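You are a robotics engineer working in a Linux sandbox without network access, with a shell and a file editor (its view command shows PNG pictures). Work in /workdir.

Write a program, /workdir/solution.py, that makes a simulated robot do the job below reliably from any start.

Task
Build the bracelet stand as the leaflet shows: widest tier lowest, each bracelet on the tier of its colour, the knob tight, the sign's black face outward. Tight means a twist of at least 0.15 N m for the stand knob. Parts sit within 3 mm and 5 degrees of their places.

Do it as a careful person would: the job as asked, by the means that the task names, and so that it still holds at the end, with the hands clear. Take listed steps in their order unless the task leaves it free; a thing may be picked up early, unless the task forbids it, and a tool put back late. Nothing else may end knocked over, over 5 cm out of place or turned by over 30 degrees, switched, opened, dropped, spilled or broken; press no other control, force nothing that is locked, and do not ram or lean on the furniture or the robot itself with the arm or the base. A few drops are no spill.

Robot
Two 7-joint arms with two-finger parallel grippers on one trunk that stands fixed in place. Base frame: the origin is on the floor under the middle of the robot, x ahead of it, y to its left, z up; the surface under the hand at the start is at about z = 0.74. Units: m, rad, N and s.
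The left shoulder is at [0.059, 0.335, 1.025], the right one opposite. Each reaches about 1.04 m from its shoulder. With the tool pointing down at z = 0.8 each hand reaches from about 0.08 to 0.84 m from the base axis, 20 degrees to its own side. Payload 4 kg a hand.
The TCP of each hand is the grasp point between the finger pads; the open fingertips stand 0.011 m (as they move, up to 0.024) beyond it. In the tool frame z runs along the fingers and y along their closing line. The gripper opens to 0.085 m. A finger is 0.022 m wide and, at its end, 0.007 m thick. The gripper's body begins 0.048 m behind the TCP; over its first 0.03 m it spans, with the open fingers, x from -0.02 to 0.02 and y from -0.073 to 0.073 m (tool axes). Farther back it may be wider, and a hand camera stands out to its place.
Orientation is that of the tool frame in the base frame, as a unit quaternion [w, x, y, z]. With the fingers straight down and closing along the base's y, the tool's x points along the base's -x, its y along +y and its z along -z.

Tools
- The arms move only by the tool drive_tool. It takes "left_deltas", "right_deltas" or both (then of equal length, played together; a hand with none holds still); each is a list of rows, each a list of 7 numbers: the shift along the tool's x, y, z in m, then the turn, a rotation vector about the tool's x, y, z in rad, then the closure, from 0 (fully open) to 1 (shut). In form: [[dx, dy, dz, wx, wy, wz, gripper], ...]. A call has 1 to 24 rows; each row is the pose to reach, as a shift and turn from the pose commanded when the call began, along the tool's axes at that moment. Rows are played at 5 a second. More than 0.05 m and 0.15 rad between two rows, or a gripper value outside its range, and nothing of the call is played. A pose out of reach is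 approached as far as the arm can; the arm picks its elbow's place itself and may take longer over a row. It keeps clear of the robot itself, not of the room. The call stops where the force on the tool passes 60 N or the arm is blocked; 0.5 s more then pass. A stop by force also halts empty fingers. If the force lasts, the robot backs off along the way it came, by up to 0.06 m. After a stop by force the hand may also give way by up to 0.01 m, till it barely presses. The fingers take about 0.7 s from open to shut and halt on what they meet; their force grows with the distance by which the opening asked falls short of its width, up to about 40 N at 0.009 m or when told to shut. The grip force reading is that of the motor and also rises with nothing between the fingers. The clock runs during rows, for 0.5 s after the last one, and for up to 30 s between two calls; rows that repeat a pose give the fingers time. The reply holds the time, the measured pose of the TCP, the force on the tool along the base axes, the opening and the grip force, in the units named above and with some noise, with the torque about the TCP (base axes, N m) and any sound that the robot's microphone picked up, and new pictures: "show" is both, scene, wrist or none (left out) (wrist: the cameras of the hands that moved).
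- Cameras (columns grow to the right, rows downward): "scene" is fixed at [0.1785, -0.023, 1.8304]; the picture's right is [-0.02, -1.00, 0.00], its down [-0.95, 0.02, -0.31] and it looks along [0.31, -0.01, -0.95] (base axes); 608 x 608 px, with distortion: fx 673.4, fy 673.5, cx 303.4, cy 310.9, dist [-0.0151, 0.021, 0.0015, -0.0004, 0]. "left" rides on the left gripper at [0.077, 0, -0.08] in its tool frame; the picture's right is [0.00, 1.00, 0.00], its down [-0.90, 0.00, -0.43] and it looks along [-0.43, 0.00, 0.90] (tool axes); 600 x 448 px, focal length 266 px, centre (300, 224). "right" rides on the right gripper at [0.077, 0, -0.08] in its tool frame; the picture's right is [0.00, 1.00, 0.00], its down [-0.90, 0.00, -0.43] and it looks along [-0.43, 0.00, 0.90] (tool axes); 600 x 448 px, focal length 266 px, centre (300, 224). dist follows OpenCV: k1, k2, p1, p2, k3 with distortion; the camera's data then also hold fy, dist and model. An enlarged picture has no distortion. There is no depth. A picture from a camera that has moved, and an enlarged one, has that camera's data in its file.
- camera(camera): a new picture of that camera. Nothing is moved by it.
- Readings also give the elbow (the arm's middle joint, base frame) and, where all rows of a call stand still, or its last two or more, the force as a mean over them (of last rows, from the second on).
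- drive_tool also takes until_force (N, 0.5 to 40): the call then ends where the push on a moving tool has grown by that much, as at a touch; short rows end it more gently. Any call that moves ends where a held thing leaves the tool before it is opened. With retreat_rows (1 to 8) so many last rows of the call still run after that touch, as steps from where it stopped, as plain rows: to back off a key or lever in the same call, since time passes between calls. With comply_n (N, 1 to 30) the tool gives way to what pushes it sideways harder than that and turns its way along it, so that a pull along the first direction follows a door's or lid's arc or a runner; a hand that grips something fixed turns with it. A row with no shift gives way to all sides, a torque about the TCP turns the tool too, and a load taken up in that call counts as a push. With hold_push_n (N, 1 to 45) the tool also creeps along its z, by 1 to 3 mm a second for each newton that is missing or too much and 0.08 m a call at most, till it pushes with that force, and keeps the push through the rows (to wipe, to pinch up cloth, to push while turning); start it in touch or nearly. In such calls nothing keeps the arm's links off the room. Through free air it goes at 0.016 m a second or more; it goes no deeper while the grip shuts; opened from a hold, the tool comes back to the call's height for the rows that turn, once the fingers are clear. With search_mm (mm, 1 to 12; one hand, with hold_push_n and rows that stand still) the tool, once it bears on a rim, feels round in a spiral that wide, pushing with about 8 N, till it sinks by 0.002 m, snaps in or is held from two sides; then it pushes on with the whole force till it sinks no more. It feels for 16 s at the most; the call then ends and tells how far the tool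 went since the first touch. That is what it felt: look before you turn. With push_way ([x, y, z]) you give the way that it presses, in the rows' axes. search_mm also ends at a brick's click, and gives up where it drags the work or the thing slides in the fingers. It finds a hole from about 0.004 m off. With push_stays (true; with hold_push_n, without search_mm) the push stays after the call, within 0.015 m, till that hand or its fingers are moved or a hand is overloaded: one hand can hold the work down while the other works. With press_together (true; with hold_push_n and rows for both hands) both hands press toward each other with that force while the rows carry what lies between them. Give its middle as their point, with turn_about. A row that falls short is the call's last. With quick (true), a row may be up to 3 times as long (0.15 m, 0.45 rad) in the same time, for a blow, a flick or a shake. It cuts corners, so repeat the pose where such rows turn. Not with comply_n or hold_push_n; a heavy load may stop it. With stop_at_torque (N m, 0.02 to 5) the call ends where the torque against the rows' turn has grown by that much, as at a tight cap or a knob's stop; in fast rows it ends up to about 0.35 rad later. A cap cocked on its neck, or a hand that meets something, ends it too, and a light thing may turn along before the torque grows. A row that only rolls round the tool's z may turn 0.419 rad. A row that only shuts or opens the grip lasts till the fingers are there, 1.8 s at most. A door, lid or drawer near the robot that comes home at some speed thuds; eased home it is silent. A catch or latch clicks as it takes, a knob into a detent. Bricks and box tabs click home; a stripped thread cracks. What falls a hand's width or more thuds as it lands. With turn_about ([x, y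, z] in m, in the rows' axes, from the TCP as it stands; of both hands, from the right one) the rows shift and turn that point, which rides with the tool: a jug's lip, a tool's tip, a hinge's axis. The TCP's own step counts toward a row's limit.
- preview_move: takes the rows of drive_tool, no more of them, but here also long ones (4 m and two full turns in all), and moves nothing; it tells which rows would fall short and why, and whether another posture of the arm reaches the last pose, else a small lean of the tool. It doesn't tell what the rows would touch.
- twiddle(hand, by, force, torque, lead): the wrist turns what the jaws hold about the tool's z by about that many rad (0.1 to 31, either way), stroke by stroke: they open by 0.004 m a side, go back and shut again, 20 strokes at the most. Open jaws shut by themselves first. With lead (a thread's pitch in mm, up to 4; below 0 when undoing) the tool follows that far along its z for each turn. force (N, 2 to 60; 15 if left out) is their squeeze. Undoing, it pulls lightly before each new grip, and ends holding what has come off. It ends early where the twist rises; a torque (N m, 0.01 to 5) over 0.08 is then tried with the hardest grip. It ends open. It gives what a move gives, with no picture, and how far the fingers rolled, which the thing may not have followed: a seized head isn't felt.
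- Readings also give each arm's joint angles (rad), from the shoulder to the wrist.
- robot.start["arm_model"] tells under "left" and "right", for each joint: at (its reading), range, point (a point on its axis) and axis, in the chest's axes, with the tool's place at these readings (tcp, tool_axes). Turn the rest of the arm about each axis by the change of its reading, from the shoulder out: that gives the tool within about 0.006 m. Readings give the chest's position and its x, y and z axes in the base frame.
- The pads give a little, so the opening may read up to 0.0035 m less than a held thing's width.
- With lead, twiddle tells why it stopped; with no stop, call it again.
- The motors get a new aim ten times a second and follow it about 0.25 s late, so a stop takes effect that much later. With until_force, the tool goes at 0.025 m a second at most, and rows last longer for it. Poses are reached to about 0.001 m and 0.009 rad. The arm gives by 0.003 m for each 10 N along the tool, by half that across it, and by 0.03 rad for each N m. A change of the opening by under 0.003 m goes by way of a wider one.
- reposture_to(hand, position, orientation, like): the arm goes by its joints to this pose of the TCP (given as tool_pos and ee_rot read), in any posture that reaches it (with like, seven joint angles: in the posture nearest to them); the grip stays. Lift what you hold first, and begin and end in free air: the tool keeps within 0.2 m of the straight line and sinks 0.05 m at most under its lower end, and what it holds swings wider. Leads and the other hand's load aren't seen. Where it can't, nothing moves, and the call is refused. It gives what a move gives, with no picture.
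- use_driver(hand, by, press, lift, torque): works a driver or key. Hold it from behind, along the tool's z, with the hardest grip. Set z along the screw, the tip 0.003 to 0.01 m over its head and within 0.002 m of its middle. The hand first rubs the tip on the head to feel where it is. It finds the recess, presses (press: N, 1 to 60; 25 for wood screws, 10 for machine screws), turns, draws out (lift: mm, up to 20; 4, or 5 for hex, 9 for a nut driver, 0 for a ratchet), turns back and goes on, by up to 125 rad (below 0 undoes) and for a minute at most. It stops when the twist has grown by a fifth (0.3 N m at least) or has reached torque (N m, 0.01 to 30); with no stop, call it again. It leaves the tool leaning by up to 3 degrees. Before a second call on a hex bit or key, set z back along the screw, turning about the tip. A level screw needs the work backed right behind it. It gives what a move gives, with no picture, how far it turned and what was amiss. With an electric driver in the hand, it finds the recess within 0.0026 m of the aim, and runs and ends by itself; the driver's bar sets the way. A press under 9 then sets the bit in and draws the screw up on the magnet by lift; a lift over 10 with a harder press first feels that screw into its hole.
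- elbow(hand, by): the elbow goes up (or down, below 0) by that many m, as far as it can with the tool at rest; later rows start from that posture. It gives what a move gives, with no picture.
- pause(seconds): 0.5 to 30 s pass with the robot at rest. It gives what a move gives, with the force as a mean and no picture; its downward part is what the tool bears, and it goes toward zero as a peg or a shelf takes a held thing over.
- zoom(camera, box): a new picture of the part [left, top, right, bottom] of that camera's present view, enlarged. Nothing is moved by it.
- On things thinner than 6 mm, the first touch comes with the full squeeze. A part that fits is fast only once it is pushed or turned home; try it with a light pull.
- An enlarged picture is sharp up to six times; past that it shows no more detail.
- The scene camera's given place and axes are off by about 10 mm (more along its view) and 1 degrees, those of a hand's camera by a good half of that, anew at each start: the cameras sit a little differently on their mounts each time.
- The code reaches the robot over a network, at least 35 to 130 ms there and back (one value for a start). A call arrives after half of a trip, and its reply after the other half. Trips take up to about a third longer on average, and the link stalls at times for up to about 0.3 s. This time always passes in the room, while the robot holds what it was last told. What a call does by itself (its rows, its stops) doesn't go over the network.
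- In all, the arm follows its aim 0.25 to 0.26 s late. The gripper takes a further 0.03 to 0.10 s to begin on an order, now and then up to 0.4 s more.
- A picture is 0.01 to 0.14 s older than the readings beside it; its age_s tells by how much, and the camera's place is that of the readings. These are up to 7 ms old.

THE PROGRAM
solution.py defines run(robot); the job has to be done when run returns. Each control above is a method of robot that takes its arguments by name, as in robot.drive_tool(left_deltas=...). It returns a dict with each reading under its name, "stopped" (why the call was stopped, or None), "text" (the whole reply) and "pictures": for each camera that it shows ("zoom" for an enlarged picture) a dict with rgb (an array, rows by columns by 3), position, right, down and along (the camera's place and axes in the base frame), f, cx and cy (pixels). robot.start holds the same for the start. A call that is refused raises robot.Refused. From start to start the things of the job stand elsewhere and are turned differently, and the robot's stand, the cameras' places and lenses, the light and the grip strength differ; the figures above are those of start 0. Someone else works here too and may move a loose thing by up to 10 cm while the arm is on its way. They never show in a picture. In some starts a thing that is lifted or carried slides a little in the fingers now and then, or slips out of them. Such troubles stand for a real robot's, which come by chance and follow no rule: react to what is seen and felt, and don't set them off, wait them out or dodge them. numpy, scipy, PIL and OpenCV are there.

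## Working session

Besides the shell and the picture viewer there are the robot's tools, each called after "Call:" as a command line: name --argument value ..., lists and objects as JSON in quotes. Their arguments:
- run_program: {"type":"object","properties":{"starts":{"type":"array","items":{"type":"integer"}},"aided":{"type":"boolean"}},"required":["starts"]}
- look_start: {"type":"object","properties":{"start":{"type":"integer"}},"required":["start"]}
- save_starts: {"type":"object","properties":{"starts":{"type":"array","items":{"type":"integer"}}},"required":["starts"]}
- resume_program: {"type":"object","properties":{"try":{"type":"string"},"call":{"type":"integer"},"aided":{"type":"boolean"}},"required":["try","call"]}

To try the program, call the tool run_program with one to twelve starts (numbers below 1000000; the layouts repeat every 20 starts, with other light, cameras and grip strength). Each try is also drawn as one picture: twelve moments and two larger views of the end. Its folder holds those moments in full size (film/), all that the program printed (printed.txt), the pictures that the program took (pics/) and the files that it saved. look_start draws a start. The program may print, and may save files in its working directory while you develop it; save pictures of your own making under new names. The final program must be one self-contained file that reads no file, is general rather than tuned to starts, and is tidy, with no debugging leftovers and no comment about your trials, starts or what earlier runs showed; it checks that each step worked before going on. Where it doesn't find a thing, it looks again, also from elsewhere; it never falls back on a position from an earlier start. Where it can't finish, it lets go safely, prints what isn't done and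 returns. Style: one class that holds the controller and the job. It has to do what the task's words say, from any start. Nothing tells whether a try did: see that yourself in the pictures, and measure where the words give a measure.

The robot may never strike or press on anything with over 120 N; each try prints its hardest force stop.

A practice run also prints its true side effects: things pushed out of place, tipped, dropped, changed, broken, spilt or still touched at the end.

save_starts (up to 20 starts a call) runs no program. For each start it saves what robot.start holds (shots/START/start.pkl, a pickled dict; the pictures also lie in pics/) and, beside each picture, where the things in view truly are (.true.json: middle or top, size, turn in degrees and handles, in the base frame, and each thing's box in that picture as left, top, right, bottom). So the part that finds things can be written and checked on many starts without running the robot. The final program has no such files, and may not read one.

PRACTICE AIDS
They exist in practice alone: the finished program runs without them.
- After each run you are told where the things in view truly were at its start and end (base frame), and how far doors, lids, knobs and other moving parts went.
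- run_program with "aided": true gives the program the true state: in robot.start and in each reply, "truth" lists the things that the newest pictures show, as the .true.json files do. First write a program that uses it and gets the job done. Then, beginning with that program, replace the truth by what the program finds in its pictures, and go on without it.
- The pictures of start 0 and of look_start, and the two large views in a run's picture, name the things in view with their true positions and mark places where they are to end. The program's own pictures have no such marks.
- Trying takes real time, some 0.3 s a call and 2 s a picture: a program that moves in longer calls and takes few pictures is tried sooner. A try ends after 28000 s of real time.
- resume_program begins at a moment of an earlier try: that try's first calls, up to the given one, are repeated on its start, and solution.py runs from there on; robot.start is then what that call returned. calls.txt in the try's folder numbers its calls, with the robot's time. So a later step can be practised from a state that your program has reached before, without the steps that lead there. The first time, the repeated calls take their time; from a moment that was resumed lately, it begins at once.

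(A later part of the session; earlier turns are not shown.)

View /tmp/a.png

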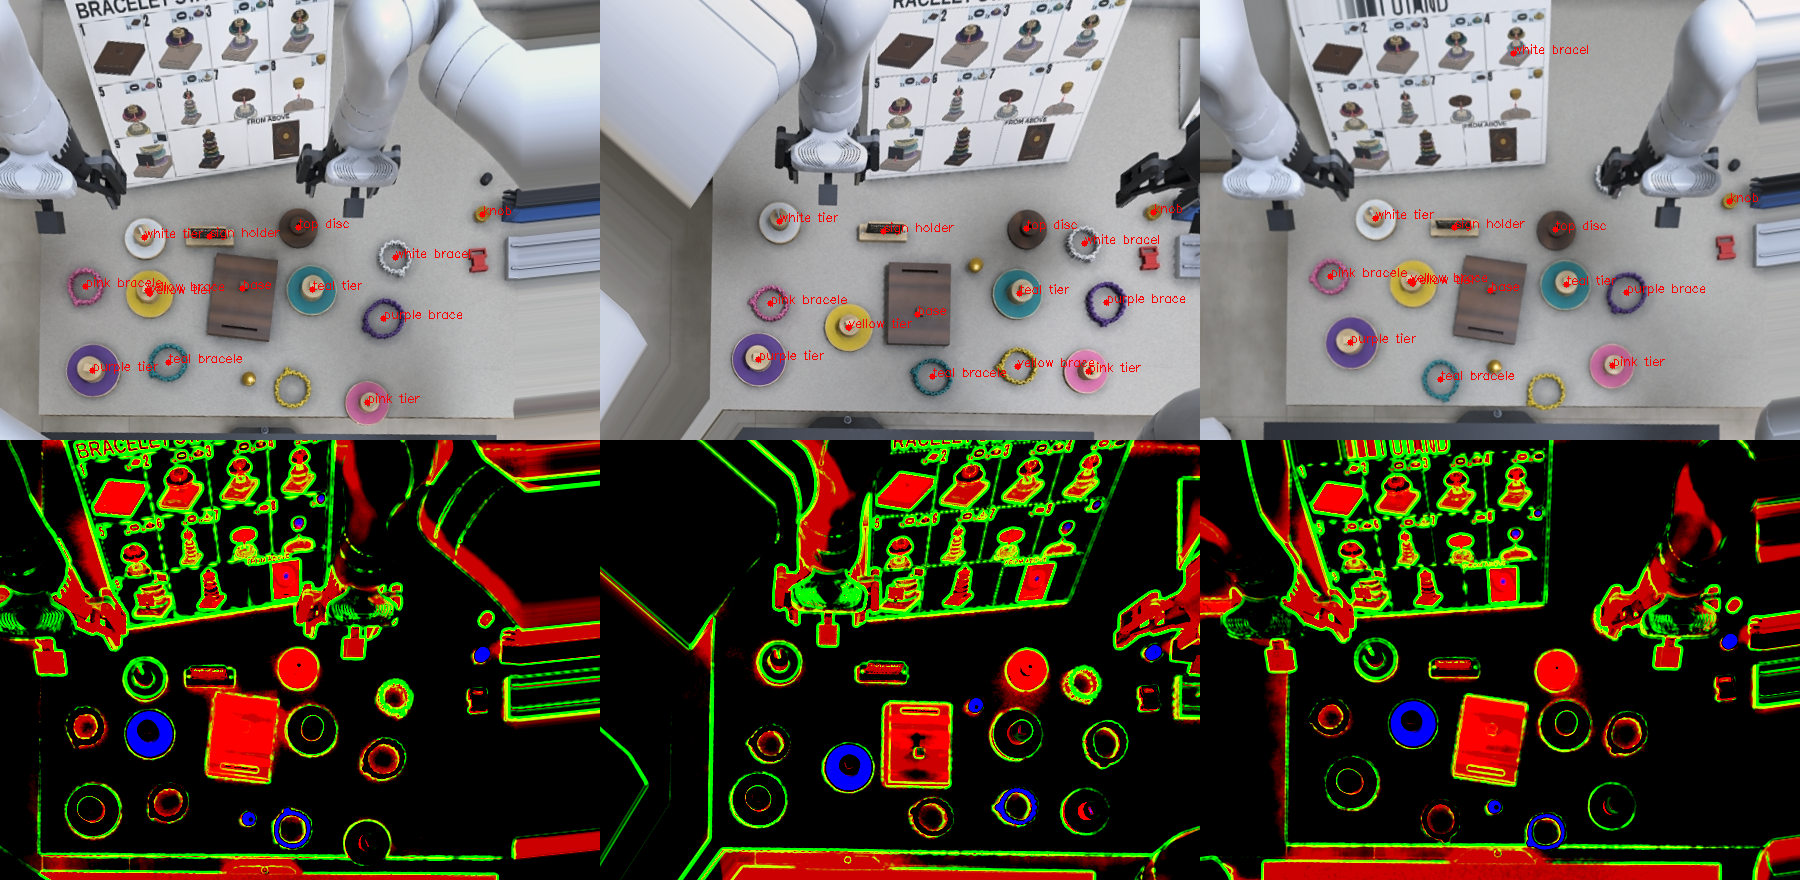

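```bash
cd /workdir; ls; wc -l src/* tools/*
```

```text
pics
runs
shots
solution.py
src
start0
tools
   96 src/10_geometry.py
   93 src/20_shapes.py
  125 src/30_parts.py
  264 src/40_vision.py
   43 tools/explib.py
   22 tools/geo.py
   10 tools/mont.py
  653 total
```

```bash
cd /workdir; cat src/10_geometry.py src/20_shapes.py src/30_parts.py
```

```text
"""Builds the bracelet stand: five tiers with their bracelets, top disc, knob and sign.

Parts are found in the scene camera's picture, measured with the hand cameras by fitting
their edges, and moved along paths planned on a height map of the table. Lengths are in
metres and poses are 4 x 4 matrices in the base frame, unless a name or comment says mm.
"""
from types import SimpleNamespace as Record

import cv2
import numpy as np
from scipy.ndimage import map_coordinates
from scipy.optimize import least_squares
from scipy.spatial.transform import Rotation

MM = 0.001
DEG = np.pi / 180
UP = np.array([0.0, 0.0, 1.0])
HANDS = ("left", "right")


# ---------------------------------------------------------------- poses

def turn(vector):
    return Rotation.from_rotvec(vector).as_matrix()


def turn_vector(rotation):
    return Rotation.from_matrix(rotation).as_rotvec()


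def pose(position=(0, 0, 0), rotation=np.eye(3)):
    matrix = np.eye(4)
    matrix[:3, :3], matrix[:3, 3] = rotation, position
    return matrix


def upright(position, yaw):
    return pose(position, turn(UP * yaw))


def inverse(frame):
    return np.linalg.inv(frame)


def place(frame, points):
    return np.asarray(points) @ frame[:3, :3].T + frame[:3, 3]


def shifted(frame, shift):
    return pose(frame[:3, 3] + shift, frame[:3, :3])


def nudged(frame, step):
    """The frame after a shift and a turn along its own axes."""
    return frame @ pose(step[:3], turn(step[3:]))


def difference(first, second):
    """The shift and turn from the first frame to the second, along the first's axes."""
    between = inverse(first) @ second
    return np.r_[between[:3, 3], turn_vector(between[:3, :3])]


def apart(first, second):
    return np.linalg.norm(first[:3, 3] - second[:3, 3])


def yaw_of(frame):
    return np.arctan2(frame[1, 0] - frame[0, 1], frame[0, 0] + frame[1, 1])


def lean_of(frame):
    return np.arccos(np.clip(frame[2, 2], -1, 1))


def wrapped(angle, period=2 * np.pi):
    return (angle + period / 2) % period - period / 2


def ramp(value, low, high):
    """Rises from 0 at low to 1 at high."""
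    return np.clip((value - low) / (high - low), 0, 1)


POINTING_DOWN = np.diag([-1.0, 1.0, -1.0])


def attitude(yaw, tilt=0.0):
    """A tool pointing down, tilted about its closing line away from its camera, then yawed."""
    return turn(UP * yaw) @ turn([0, -tilt, 0]) @ POINTING_DOWN


def tool_yaw(tool):
    return yaw_of(tool[:3, :3] @ POINTING_DOWN)


# ---------------------------------------------------------------- shapes (given in mm)

def ring(inner, outer, bottom, top, material=None):
    return Record(low=np.array([-outer, -outer, bottom]) * MM, high=np.array([outer, outer, top]) * MM,
                  radii=(inner * MM if inner else -1.0, outer * MM), material=material)


def box(xs, ys, zs, material=None):
    low, high = np.sort(np.array([xs, ys, zs], float) * MM).T
    return Record(low=low, high=high, radii=None, material=material)


def inside(solids, points, grown=0.0):
    result = np.zeros(points.shape[:-1], bool)
    radius = np.hypot(points[..., 0], points[..., 1])
    for solid in solids:
        within = ((points > solid.low - grown) & (points < solid.high + grown)).all(-1)
        if solid.radii:
            within &= (radius > solid.radii[0] - grown) & (radius < solid.radii[1] + grown)
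        result |= within
    return result


def skin(solid, spacing):
    """Points that cover a solid's surface."""
    axes = [np.linspace(a, b, int(np.ceil((b - a) / spacing)) + 1) for a, b in zip(solid.low, solid.high)]
    points = np.stack(np.meshgrid(*axes), -1).reshape(-1, 3)
    return points[inside([solid], points, 0.2 * MM) & ~inside([solid], points, -spacing)]


def cloud(solids, spacing):
    return np.vstack([skin(solid, spacing) for solid in solids])


def coloured_dots(solids):
    """Surface points, each with the index of its material."""
    materials = list(dict.fromkeys(solid.material for solid in solids))
    skins = [skin(solid, 1.4 * MM) for solid in solids]
    labels = [np.full(len(points), materials.index(solid.material)) for solid, points in zip(solids, skins)]
    return Record(points=np.vstack(skins), labels=np.concatenate(labels), materials=materials)


def edge(points, tangents, contrast, outline, weight):
    """Points along an edge, running anticlockwise round the face whose rim it is.

    contrast is the way the picture's channels change outward across it (none: any way).
    An outline edge counts only where it is part of the silhouette.
    """
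    count = len(points)
    return Record(points=points * MM, tangents=tangents, contrast=np.tile(contrast, (count, 1)),
                  outline=np.full(count, outline), weight=np.full(count, float(weight)))


# Channels: logarithms of red, green and blue, and the roughness that marks braided cord.
ANY = np.zeros(4)
BRIGHTER = np.array([0.4, 0.4, 0.4, 0.0])
SMOOTHER = np.array([0.0, 0.0, 0.0, -1.0])


def colour_step(inner, outer):
    step = np.log(outer) - np.log(inner)
    step -= step.mean()
    return np.r_[step / np.linalg.norm(step), 0] / min(np.linalg.norm(step) * 1.5, 1)


def circle(radius, height, contrast=ANY, outline=False, weight=1):
    angle = np.linspace(0, 2 * np.pi, int(np.clip(radius * 4, 32, 140)), endpoint=False)
    cos, sin = np.cos(angle), np.sin(angle)
    return edge(np.c_[radius * cos, radius * sin, height + 0 * cos], np.c_[-sin, cos, 0 * cos],
                contrast, outline, weight)


def line(start, end, contrast=ANY, outline=False, weight=1):
    start, end = np.array(start, float), np.array(end, float)
    length = np.linalg.norm(end - start)
    along = np.linspace(0.12, 0.88, int(np.clip(length / 1.5, 10, 40)))
    return edge(start + np.outer(along, end - start), np.tile((end - start) / length, (len(along), 1)),
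                contrast, outline, weight)


def polygon(corners, *kind, **named):
    return [line(corners[i - 1], corners[i], *kind, **named) for i in range(len(corners))]


def rectangle(xs, ys, z, *kind, **named):
    corners = [(xs[0], ys[0], z), (xs[1], ys[0], z), (xs[1], ys[1], z), (xs[0], ys[1], z)]
    return polygon(corners, *kind, **named)


def joined(edges):
    return Record(**{key: np.concatenate([getattr(e, key) for e in edges]) for key in vars(edges[0])})


# ---------------------------------------------------------------- the parts
# A part's frame has its origin under its axis, z up and x toward the back of the stand.

TIER_COLOURS = ("purple", "teal", "yellow", "pink", "white")      # widest first
BASE_TOP, TIER_PITCH, FELT, DISC_HEIGHT = 24.0, 33.0, 9.2, 18.0   # mm
SLOT_X, SLOT_DEPTH = -83.0, 12.0                                  # mm
PEG = (-8, 8)                                                     # mm
# Colours as multiples of the table's.
SHADES = {"purple": (0.56, 0.42, 0.9), "teal": (0.3, 0.74, 0.82), "yellow": (1.2, 1.08, 0.4),
          "pink": (1.25, 0.68, 1.0), "white": (1.2, 1.24, 1.3), "wood": (1.2, 1.08, 0.84),
          "brass": (0.95, 0.76, 0.28), "table": (1.0, 1.0, 1.0)}


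def make_part(name, kind, solids, edges, seat=(0, 0, 0), repeats=1, marks=None, looks=None, **grip):
    """seat: its place on the base. repeats: how many turns about its axis look alike.
    marks: the edges that tell its turn. looks: the solids to search for, if not its own.
    grip: its width between the fingers, the lowest height of their tips, and how far up the pads it is held.
    """
    return Record(name=name, kind=kind, solids=solids, edges=joined(edges + (marks or [])),
                  marks=joined(marks) if marks else None, seat=pose(np.array(seat) * MM),
                  repeats=repeats, cloud=cloud(solids, 2.5 * MM), height=max(s.high[2] for s in solids),
                  dots=coloured_dots(looks or solids), pose=None, mounted=False,
                  **{key: value * MM for key, value in grip.items()})


def make_base():
    xs, ys, slot = (-100, 62), (-62, 62), ((SLOT_X - 3, SLOT_X + 3), (-35.6, 35.6))
    solids = [box(xs, ys, (0, BASE_TOP), "walnut"), box(PEG, PEG, (BASE_TOP, 33.5), "walnut"),
              box(*slot, (BASE_TOP - 1, BASE_TOP + 0.1), "slot")]
    edges = (rectangle(xs, ys, BASE_TOP - 0.2, BRIGHTER, outline=True) + rectangle(xs, ys, BASE_TOP - 0.2, weight=0.3)
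             + rectangle(*slot, BASE_TOP, BRIGHTER) + rectangle(PEG, PEG, 33.4))
    return make_part("base", "base", solids, edges)


def make_tier(level):
    colour, felt, hub = TIER_COLOURS[level], 51.8 - 2.95 * level, 24.3 - 1.6 * level
    to_wood = colour_step(SHADES[colour], SHADES["wood"])
    solids = [ring(0, felt + 1.5, 0, FELT - 0.2, "wood"), ring(0, felt, 4, FELT, colour),
              ring(0, hub, 4, TIER_PITCH, "wood")]
    edges = [circle(felt, FELT, to_wood), circle(hub, FELT, -to_wood), circle(hub - 0.5, 32.6, weight=0.5)]
    if level < len(TIER_COLOURS) - 1:
        solids.append(box(PEG, PEG, (30, 42.4), "wood"))
        marks = rectangle(PEG, PEG, 42.1, weight=0.5) + rectangle(PEG, PEG, TIER_PITCH, weight=0.5)
    else:
        solids.append(ring(0, 4, 30, 62))
        edges.append(circle(3, 62, weight=0.5))
        marks = None
    return make_part(f"{colour} tier", "tier", solids, edges, (0, 0, BASE_TOP + level * TIER_PITCH), 4, marks,
                     width=2 * hub, floor=FELT + 3, pad=10)


def make_bracelet(level):
    colour, middle = TIER_COLOURS[level], 34.8 - 1.6 * level
    inner, outer, cord = middle - 4.4, middle + 4.4, f"{TIER_COLOURS[level]} cord"
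    solids = [ring(inner, outer, 1.5, 17.5, cord), box((middle, outer + 11), (-6, 6), (4, 15), cord)]
    edges = [circle(radius, height, contrast, outline=True) for height in (1.5, 17.5)
             for radius, contrast in ((outer, SMOOTHER), (inner, -SMOOTHER))]
    marks = [e for z in (4, 15) for e in rectangle((outer + 1, outer + 11), (-6, 6), z, SMOOTHER, outline=True)]
    return make_part(f"{colour} bracelet", "bracelet", solids, edges, (0, 0, BASE_TOP + level * TIER_PITCH + FELT),
                     1, marks, solids[:1], width=2 * outer, floor=3, pad=7)


def make_disc():
    solids = [ring(0, 40, 0, 6, "walnut"), ring(0, 17, 0, DISC_HEIGHT, "walnut")]
    edges = [circle(40, 6, BRIGHTER, outline=True), circle(40, 0, BRIGHTER, outline=True, weight=0.5),
             circle(17, DISC_HEIGHT, weight=0.5), circle(4.5, DISC_HEIGHT, BRIGHTER, weight=2)]
    return make_part("top disc", "disc", solids, edges, (0, 0, BASE_TOP + 5 * TIER_PITCH), 24,
                     width=34, floor=8, pad=5)


def make_knob():
    to_table = colour_step(SHADES["brass"], SHADES["table"])
    solids = [ring(0, 9.5, 0, 7, "brass"), ring(0, 13.75, 6, 17.8, "brass"), ring(0, 9, 17, 20, "brass")]
    edges = [circle(radius, height, to_table, outline=True) for radius, height in ((13.75, 6), (13.75, 17.8), (9.5, 0))]
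    return make_part("knob", "knob", solids, edges, (0, 0, BASE_TOP + 5 * TIER_PITCH + DISC_HEIGHT), 24,
                     width=27.5, floor=5, pad=7)


def make_sign():
    solids = [box((-2.3, 2.5), (-35, 35), (0, 52), "wood"), box((-2.6, -2.0), (-34.5, 34.5), (0, 51.5), "black")]
    face = polygon([(-2.5, 34.6, 0), (-2.5, -34.6, 0), (-2.5, -34.6, 51.6), (-2.5, 34.6, 51.6)], BRIGHTER)
    edges = face + rectangle((-2.3, 2.3), (-34.8, 34.8), 51.7)
    return make_part("sign", "sign", solids, edges, (SLOT_X, 0, BASE_TOP - SLOT_DEPTH), width=5)


def make_holder():
    """The sign's holder, with the sign's foot 4 mm over its origin."""
    solids = [box((-16, 16), (-48, 48), (0, 14), "wood")]
    sign = [box((-2.3, 2.5), (-35, 35), (4, 56), "wood"), box((-2.6, -2.0), (-34.5, 34.5), (4, 55.5), "black")]
    return make_part("sign holder", "holder", solids, rectangle((-15.8, 15.8), (-47.8, 47.8), 13.7), looks=solids + sign)


# ---------------------------------------------------------------- the hand (tool frame)

FULL_OPENING = 0.085
CAMERA_TILT = 0.4454
CAMERA_MOUNT = pose((0.077, 0, -0.08), turn([0, -CAMERA_TILT, 0]) @ turn(UP * np.pi / 2))


def fingertip(opening):
    """How far the fingertips stand beyond the TCP; their links swing forward as they shut."""
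    return np.sqrt(0.0572 ** 2 - (opening / 2 - 0.005) ** 2) - 0.0322


def finger_solids(opening):
    half, tip = opening / 2 / MM, fingertip(opening) / MM
    solids = [box((-20, 20), (-63 - 0.3 * half, 63 + 0.3 * half), (-98, -47))]
    for side in (-1, 1):
        solids += [box((-11, 11), (side * half, side * (half + 7.5)), (tip - 38, tip)),
                   box((-11, 11), (side * half, side * (half + 13)), (tip - 38, tip - 7)),
                   box((-18, 18), (side * (half - 8), side * (half + 33)), (tip - 60, tip - 36)),
                   box((-14, 14), (side * half, side * min(half + 50, 76)), (tip - 72, tip - 52))]
    return solids


# The palm, wrist, camera with its stalk, vision module and connector.
PALM_CLOUD = cloud([ring(0, 38, -260, -97), ring(0, 60, -360, -260), box((64, 99), (-14, 14), (-111, -78)),
                    box((35, 70), (-6, 6), (-122, -98)), box((0, 79), (-46, 46), (-166, -134)),
                    box((-56, -30), (-18, 18), (-118, -79))], 8 * MM)


def hand_cloud(opening):
    return np.vstack([PALM_CLOUD, cloud(finger_solids(opening), 7 * MM)])
```

```bash
cd /workdir; cat src/40_vision.py; cat /tmp/t1.py /tmp/t2.py; cat tools/explib.py
```

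```text
# ---------------------------------------------------------------- pictures

def picture_frame(picture):
    """The camera's pose as the picture gives it."""
    axes = np.array([picture["right"], picture["down"], picture["along"]]).T
    return pose(picture["position"], Rotation.from_matrix(axes).as_matrix())


def make_view(picture, camera, white=1.0):
    """covers: (solids, pose) of the things known to stand in this view."""
    return Record(rgb=(np.asarray(picture["rgb"], np.float32) + 1) / np.float32(white), camera=camera,
                  focal=np.array([picture["f"], picture.get("fy", picture["f"])]),
                  centre=np.array([picture["cx"], picture["cy"]]) - 0.5,
                  dist=picture.get("dist"), covers=[], channels={})


def project(view, points):
    """Pixel columns and rows; points behind the camera land far outside the picture."""
    local = (points - view.camera[:3, 3]) @ view.camera[:3, :3]
    flat = np.clip(local[..., :2] / np.maximum(local[..., 2:], 1e-4), -3, 3)
    if view.dist is not None:
        k1, k2, p1, p2, k3 = view.dist
        x, y = flat[..., 0], flat[..., 1]
        r2 = np.minimum(x * x + y * y, 1)
        gain = 1 + r2 * (k1 + r2 * (k2 + r2 * k3))
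        flat = np.stack([x * gain + 2 * p1 * x * y + p2 * (r2 + 2 * x * x),
                         y * gain + 2 * p2 * x * y + p1 * (r2 + 2 * y * y)], -1)
    return flat * view.focal + view.centre


def in_picture(view, pixels, border=2):
    return ((pixels > border) & (pixels < np.array(view.rgb.shape[1::-1]) - 1 - border)).all(-1)


def pixels_per_metre(view, point):
    return view.focal[0] / max((point - view.camera[:3, 3]) @ view.camera[:3, 2], 0.03)


def table_colour(view, table_z):
    """The median of the greyish pixels on the work area, or None if it is out of sight."""
    spots = np.mgrid[0.25:0.75:0.005, -0.42:0.4:0.005, table_z:table_z + 1].reshape(3, -1).T
    pixels = project(view, spots)
    column, row = pixels[in_picture(view, pixels)].astype(int).T
    colours = view.rgb[row, column]
    colours = colours[(colours.min(1) > 0.72 * colours.max(1)) & (colours.max(1) > 0.5 * np.median(view.rgb))]
    return np.median(colours, 0) if len(colours) > 300 else None


def covered_pixels(view):
    """Marks the pixels that show the things known to stand in this view."""
    mask = np.zeros(view.rgb.shape[:2], np.uint8)
    for solids, frame in view.covers:
        for solid in solids:
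            size = max(solid.high - solid.low)
            pixels = project(view, place(frame, skin(solid, size / 12))).astype(np.int32)
            if solid.radii and solid.radii[0] > 0:
                for pixel in pixels:
                    cv2.circle(mask, pixel.tolist(), int(size / 16 * pixels_per_metre(view, frame[:3, 3])), 1, -1)
            else:
                cv2.fillConvexPoly(mask, cv2.convexHull(pixels), 1)
    return mask


def roughness(brightness, scale):
    """Fine contrast of a picture that has scale pixels a millimetre."""
    fine = cv2.GaussianBlur(brightness, (0, 0), max(0.25 * scale, 0.6))
    detail = np.abs(fine - cv2.GaussianBlur(fine, (0, 0), max(0.6 * scale, 1.0)))
    return cv2.GaussianBlur(detail, (0, 0), max(0.5 * scale, 0.8))


# ---------------------------------------------------------------- finding a part

CELL = 2 * MM


def top_view(view, centre, reach):
    """The picture laid on the level plane through centre: what its cells look like, and which are in sight."""
    steps = np.arange(-round(reach / CELL), round(reach / CELL) + 1) * CELL
    points = centre + np.stack([*np.meshgrid(steps, steps, indexing="ij"), np.zeros((len(steps),) * 2)], -1)
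    pixels = project(view, points).astype(np.float32)
    blur = 0.35 * CELL * pixels_per_metre(view, centre)
    rgb = cv2.remap(cv2.GaussianBlur(view.rgb, (0, 0), blur), pixels, None, cv2.INTER_LINEAR,
                    borderMode=cv2.BORDER_REPLICATE)
    seen = in_picture(view, pixels) & (cv2.remap(covered_pixels(view), pixels, None, cv2.INTER_NEAREST) == 0)
    return Record(points=points, maps=material_maps(rgb), seen=np.float32(seen), eye=view.camera[:3, 3], rgb=rgb)


def material_maps(rgb):
    """For each material, how much each cell looks like it (0 to 1)."""
    hue, saturation, value = cv2.split(cv2.cvtColor(rgb, cv2.COLOR_RGB2HSV))
    grey = ramp(saturation, 0.2, 0.12)
    plain = np.where((saturation < 0.14) & (value > 0.45), value, 1.0)
    lit = value / (cv2.medianBlur(np.uint8(np.clip(plain, 0, 2) * 127), 71) / np.float32(127))

    def tint(middle, width, least):
        return ramp(180 - np.abs(np.abs(hue - middle) - 180), width + 6, width) * ramp(saturation, least - 0.08, least + 0.04)

    maps = {"purple": tint(258, 22, 0.25), "teal": tint(189, 14, 0.3), "yellow": tint(50, 9, 0.46),
            "pink": tint(326, 20, 0.22), "white": grey * ramp(lit, 1.04, 1.14), "brass": tint(43, 12, 0.48),
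            "wood": tint(38, 16, 0.15) * ramp(saturation, 0.56, 0.46) * ramp(lit, 0.55, 0.7),
            "walnut": ramp(lit, 0.9, 0.76) * ramp(lit, 0.12, 0.2) * np.maximum(tint(15, 20, 0.1), 0.8 * ramp(saturation, 0.3, 0.2))
            * ramp(saturation, 0.62, 0.52),
            "black": ramp(lit, 0.6, 0.45)}
    maps["slot"] = ramp(value / cv2.blur(value, (11, 11)), 0.9, 0.72)
    maps.update({f"{colour} cord": maps[colour] for colour in TIER_COLOURS})
    maps["white cord"] = grey * ramp(roughness(np.log(value + 0.05), 0.5), 0.012, 0.03) * ramp(lit, 0.45, 0.6)
    return {name: np.float32(values) for name, values in maps.items()}


def stencil(dots, rotation, toward_camera, level):
    """The cells that each material of a part covers in a top view at that level over its origin,
    and a band of cells round them."""
    points = dots.points @ rotation.T
    flat = points[:, :2] - np.outer((points[:, 2] - level) / toward_camera[2], toward_camera[:2])
    half = int(np.abs(flat).max() / CELL) + 6
    order = np.argsort(points[:, 2])
    row, column = (np.round(flat[order] / CELL).astype(int) + half).T
    image = np.full((2 * half + 1,) * 2, -1)
    image[row, column] = dots.labels[order]
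    regions = {name: image == i for i, name in enumerate(dots.materials) if name and (image == i).sum() > 25}
    body = np.uint8(image >= 0)
    return regions, cv2.dilate(body, np.ones((9, 9))) > cv2.dilate(body, np.ones((3, 3)))


def match_shape(top, dots, rotations, centre, reach, nearness=0.0):
    """The best match of a shape within reach of centre and at its height: (score from 0 to 1, pose)."""
    distance = np.hypot(*(top.points[..., :2] - centre[:2]).transpose(2, 0, 1))
    rows, columns = np.nonzero(distance <= reach)
    best = (0.0, pose(centre))
    if not len(rows):
        return best
    window = np.s_[rows.min():rows.max() + 1, columns.min():columns.max() + 1]

    def total(image, kernel):
        half = len(kernel) // 2
        padded = np.pad(image * top.seen, half)[rows.min():rows.max() + 1 + 2 * half, columns.min():columns.max() + 1 + 2 * half]
        return cv2.matchTemplate(padded, np.float32(kernel), cv2.TM_CCORR)

    for rotation in rotations:
        regions, around = stencil(dots, rotation, top.eye - centre, top.points[0, 0, 2] - centre[2])
        main, *others = sorted(regions, key=lambda name: -regions[name].sum())
        body = regions[main] / regions[main].sum()
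        score = total(top.maps[main], body - around / around.sum()) / np.maximum(total(np.float32(1), body), 0.6)
        for name in others:
            score *= 0.3 + 0.7 * ramp(total(top.maps[name], regions[name] / regions[name].sum()), 0, 0.6)
        score *= (distance[window] <= reach) / (1 + nearness * distance[window])
        cell = np.unravel_index(np.argmax(score), score.shape)
        if score[cell] > best[0]:
            best = (float(score[cell]), pose(np.r_[top.points[window][cell][:2], centre[2]], rotation))
    return best


def find(top, part, centre, reach, nearness=0.0):
    """Where an upright part stands within reach of centre: (score, pose). Its turn is only found if it is not round."""
    if part.kind not in ("base", "holder"):
        return match_shape(top, part.dots, [np.eye(3)], centre, reach, nearness)
    _, rough = match_shape(top, part.dots, turn(np.outer(np.arange(0, 360, 45) * DEG, UP)), centre, reach, nearness)
    return match_shape(top, part.dots, turn(np.outer(np.arange(0, 360, 6) * DEG, UP)), rough[:3, 3], 0.05)


# ---------------------------------------------------------------- measuring a part

def channels(view, point):
    """The channels in which edges are sought, for things as far away as point."""
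    scale = round(pixels_per_metre(view, point) * MM * 2) / 2
    if scale not in view.channels:
        logs = np.log(view.rgb + 0.08)
        rough = ramp(roughness(logs.mean(-1), scale), 0.008, 0.022)
        view.channels[scale] = np.dstack([cv2.GaussianBlur(logs, (0, 0), 0.7), np.float32(rough)])
    return view.channels[scale]


def visible(view, solids, edges, frame):
    """Which points of a part's edges can be seen."""
    camera = place(inverse(frame), view.camera[:3, 3])
    ray = camera - edges.points
    length = np.linalg.norm(ray, axis=1)
    ray /= length[:, None]

    def along(steps):
        return edges.points[:, None] + ray[:, None] * steps[..., None]

    steps = np.geomspace(0.7 * MM, 0.09, 45)[None]
    clear = ~inside(solids, along(steps), -0.45 * MM).any(1)
    clear &= ~(edges.outline & inside(solids, along(-steps), -0.45 * MM).any(1))
    far = place(frame, along(length[:, None] * np.linspace(0.015, 0.9, 80)))
    for cover, cover_frame in view.covers:
        clear &= ~inside(cover, place(inverse(cover_frame), far), 1.5 * MM).any(1)
    return clear & in_picture(view, project(view, place(frame, edges.points)), 4)


def edge_profiles(view, edges, frame, offsets):
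    """Where the edges fall in the picture, their normals, and the contrast at offsets along these."""
    pixels = project(view, place(frame, edges.points))
    tangent = project(view, place(frame, edges.points + edges.tangents * 0.1 * MM)) - pixels
    normal = tangent[:, ::-1] * [-1, 1] / np.maximum(np.linalg.norm(tangent, axis=1, keepdims=True), 1e-9)
    spots = pixels[:, None] + normal[:, None] * offsets[None, :, None]
    image = channels(view, frame[:3, 3])
    outer, inner = (cv2.remap(image, np.float32(spots + side * normal[:, None]), None, cv2.INTER_LINEAR,
                              borderMode=cv2.BORDER_REPLICATE) for side in (1, -1))
    step = outer - inner
    directed = np.einsum("nkc,nc->nk", step, edges.contrast)
    contrast = np.where(edges.contrast.any(1)[:, None], directed, np.linalg.norm(step[..., :3], axis=-1))
    return pixels, normal, contrast


def match_edges(view, solids, edges, frame, reach):
    """Pairs the visible edge points with the strongest fitting edge within reach of each."""
    scale = pixels_per_metre(view, frame[:3, 3])
    span = max(round(reach * scale), 2)
    offsets = np.arange(-span - 0.5, span + 0.6, 0.5)
    pixels, normal, contrast = edge_profiles(view, edges, frame, offsets)
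    inner = contrast[:, 1:-1]
    peaks = inner * (inner >= contrast[:, :-2]) * (inner >= contrast[:, 2:])
    best = np.argmax(np.minimum(peaks, 0.35) * (1 - 0.5 * np.abs(offsets[1:-1]) / span), 1)
    rows = np.arange(len(best))
    before, peak, after = (contrast[rows, best + k] for k in range(3))
    offset = offsets[best + 1] + 0.25 * np.clip((before - after) / np.minimum(before - 2 * peak + after, -1e-6), -2, 2)
    shown = visible(view, solids, edges, frame)
    used = shown & (peaks[rows, best] > 0.04)
    return Record(points=edges.points[used], pixels=(pixels + normal * offset[:, None])[used], normal=normal[used],
                  weight=(edges.weight * ramp(peak, 0.02, 0.12))[used], possible=edges.weight[shown].sum(),
                  whole=edges.weight.sum(), scale=scale)


def edge_errors(view, match, frame):
    return ((project(view, place(frame, match.points)) - match.pixels) * match.normal).sum(1) / match.scale


def fit(view, part, start, freedom, reach):
    """The pose at which a part's edges best meet the picture's: (pose, share of edges met).

    freedom: how far it may be from start, along and about its own axes. reach: of the first search.
    """
    tolerance = (1.2 if part.kind == "bracelet" else 0.35) * MM
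    freedom, step = np.maximum(freedom, 1e-6), np.zeros(6)
    for span in np.geomspace(reach, 2 * tolerance, 4):
        match = match_edges(view, part.solids, part.edges, nudged(start, step), span)
        if len(match.points) < 15:
            return start, 0.0
        spread = max(span / 2, tolerance)
        for _ in range(6):
            errors = edge_errors(view, match, nudged(start, step))
            slope = np.array([edge_errors(view, match, nudged(start, step + d)) - errors for d in np.eye(6) * 1e-6]).T * 1e6
            weight = match.weight / (1 + (errors / spread) ** 2) ** 2 / (4 * spread) ** 2
            step -= np.linalg.solve((slope.T * weight) @ slope + np.diag(freedom ** -2.0),
                                    slope.T @ (weight * errors) + step / freedom ** 2)
    met = np.abs(edge_errors(view, match, nudged(start, step))) < tolerance + 0.5 / match.scale
    return nudged(start, step), match.weight[met].sum() / max(match.possible, 0.15 * match.whole)


def fit_turn(view, part, frame):
    """The frame turned about its axis to where the part's marks show best."""
    angles = np.arange(0, 360 / part.repeats, 1.5 if part.repeats > 1 else 3) * DEG
    slack = (1.5 if part.kind == "bracelet" else 0.3) * MM * pixels_per_metre(view, frame[:3, 3])
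    scores = []
    for angle in angles:
        turned = frame @ upright((0, 0, 0), angle)
        contrast = edge_profiles(view, part.marks, turned, np.linspace(-slack, slack, 5))[2].max(1)
        shown = visible(view, part.solids, part.marks, turned)
        scores.append(np.clip(contrast[shown], 0, 0.25).sum() / max(shown.sum(), 20))
    return frame @ upright((0, 0, 0), wrapped(angles[np.argmax(scores)], 2 * np.pi / part.repeats))


import pickle,json,time,glob
exec(''.join(open(f).read() for f in sorted(glob.glob('/workdir/src/[1-4]*.py'))))
parts=[make_base()]+[make_tier(i) for i in range(5)]+[make_bracelet(i) for i in range(5)]+[make_disc(),make_knob(),make_holder()]
TN=lambda p:{'base':'stand base','knob':'stand knob','sign':'size sign','sign holder':'size sign'}.get(p.name,p.name.replace(' bracelet',' sample bracelet'))
def truepose(p,t):
    y=np.radians(t['yaw']); c=np.array([*t['centre'][:2],t['foot_top_z'][0]])
    if p.kind in('base','sign','holder'): y+=np.pi/2
    T=upright(c,y)
    if p.kind=='base': T=T@pose((0.019,0,0))
    if p.kind=='bracelet': T=T@pose((-0.0043,0,0.002))
    if p.kind=='holder': T=T@pose((0,0,-0.004))
    return T
exec(open('/tmp/t1.py').read())
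for i in range(20):
    s=pickle.load(open(f'shots/{i}/start.pkl','rb')); p=s['pictures']['scene']; T={t['name']:t for t in json.load(open(f'shots/{i}/pics/000_scene.true.json'))['things']}
    v=make_view(p,picture_frame(p)); v=make_view(p,picture_frame(p),table_colour(v,0.74)); o=[]; t0=time.time()
    top=top_view(v,np.array([0.5,-0.03,0.752]),0.66)
    for q in parts:
        sc,P=find(top,q,np.array([0.5,-0.03,0.74]),0.6)
        if TN(q) in T:
            tp=truepose(q,T[TN(q)]); e=apart(tp,P)*1e3; o.append('%2d%s'%(sc*100,' ' if e<45 else '!')+('%d'%np.degrees(wrapped(yaw_of(tp)-yaw_of(P))) if q.kind in('base','holder') else ''))
        else: o.append('%2d-'%(sc*100))
    print(i,' '.join('%5s'%x for x in o),round(time.time()-t0,1),flush=True)
import numpy as np, cv2, pickle
from scipy.spatial.transform import Rotation as Rot
def Rz(a): return Rot.from_rotvec([0,0,a]).as_matrix()
def Ry(a): return Rot.from_rotvec([0,a,0]).as_matrix()
def Rx(a): return Rot.from_rotvec([a,0,0]).as_matrix()
DOWN=np.diag([-1.,1,-1])
def att(yaw,tilt=0,roll=0): return Rz(np.radians(yaw))@Rx(np.radians(roll))@Ry(-np.radians(tilt))@DOWN
class X:
    def __init__(s,robot):
        s.r=robot; s.st=dict(robot.start); s.g={'left':0.,'right':0.}; s.log=[]; s.n=0; s.truth={}
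        s.take(robot.start,'start')
    def take(s,r,tag=''):
        for k,v in r.items():
            if k!='pictures': s.st[k]=v
        for t in (r.get('truth') or []) if isinstance(r.get('truth'),list) else (r.get('truth') or {}).get('things',[]): s.truth[t['name']]=t
        s.log.append(dict(tag=tag,st={k:v for k,v in s.st.items() if k not in('arm_model',)},pics=r.get('pictures',{})))
        return r
    def pose(s,h):
        q=s.st[h+'_ee_rot']; return np.array(s.st[h+'_tool_pos']),Rot.from_quat([q[1],q[2],q[3],q[0]]).as_matrix()
    def move(s,h,p,R=None,g=None,step=0.04,turn=0.12,hold=1,**kw):
        if g is not None: s.g[h]=g
        while True:
            p0,R0=s.pose(h)
            if R is None: R=R0
            d=R0.T@(np.array(p)-p0); w=Rot.from_matrix(R0.T@R).as_rotvec()
            n=int(max(1,np.ceil(np.linalg.norm(d)/step),np.ceil(np.linalg.norm(w)/turn)))
            rows=[[*(d*i/n),*(w*i/n),s.g[h]] for i in range(1,n+1)]+[[*d,*w,s.g[h]]]*hold
            r=s.take(s.r.drive_tool(**{h+'_deltas':[[float(x) for x in q] for q in rows[:24]]},**kw),'move')
            if len(rows)<=24 or r['stopped']: break
        p1,R1=s.pose(h)
        print('move',h,np.round(p,4),'err mm',np.round((p1-p)*1e3,1),'deg',np.round(np.degrees(Rot.from_matrix(R1@R.T).as_rotvec()),2),'F',s.st[h+'_force'],'w',s.st[h+'_grip_width'],'q',s.st[h+'_joint angles'],'t',s.st['clock'],r['stopped'])
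        return r
    def pic(s,c,tag=''):
        s.n+=1; return s.take(s.r.camera(camera=c),'pic '+c+' '+tag)['pictures'][c]
    def zoomat(s,c,pic,P,rad,tag=''):
        d=np.array(P)-pic['position']; z=d@pic['along']; u=pic['cx']+pic['f']*(d@pic['right'])/z; v=pic['cy']+pic['f']*(d@pic['down'])/z; r=pic['f']*rad/z
        H,W=pic['rgb'].shape[:2]
        box=[max(0,u-r*W/H),max(0,v-r),min(W,u+r*W/H),min(H,v+r)]
        s.n+=1; return s.take(s.r.zoom(camera=c,box=[int(round(b)) for b in box]),'zoom '+c+' '+tag)['pictures']['zoom']
    def aim(s,h,P,R,dist):
        cam=np.array([0.077,0,-0.08]); al=np.array([-0.431,0,0.902])
        return s.move(h,np.array(P)-R@(cam+al*dist),R)
    def save(s): pickle.dump(s.log,open('log.pkl','wb'))
```

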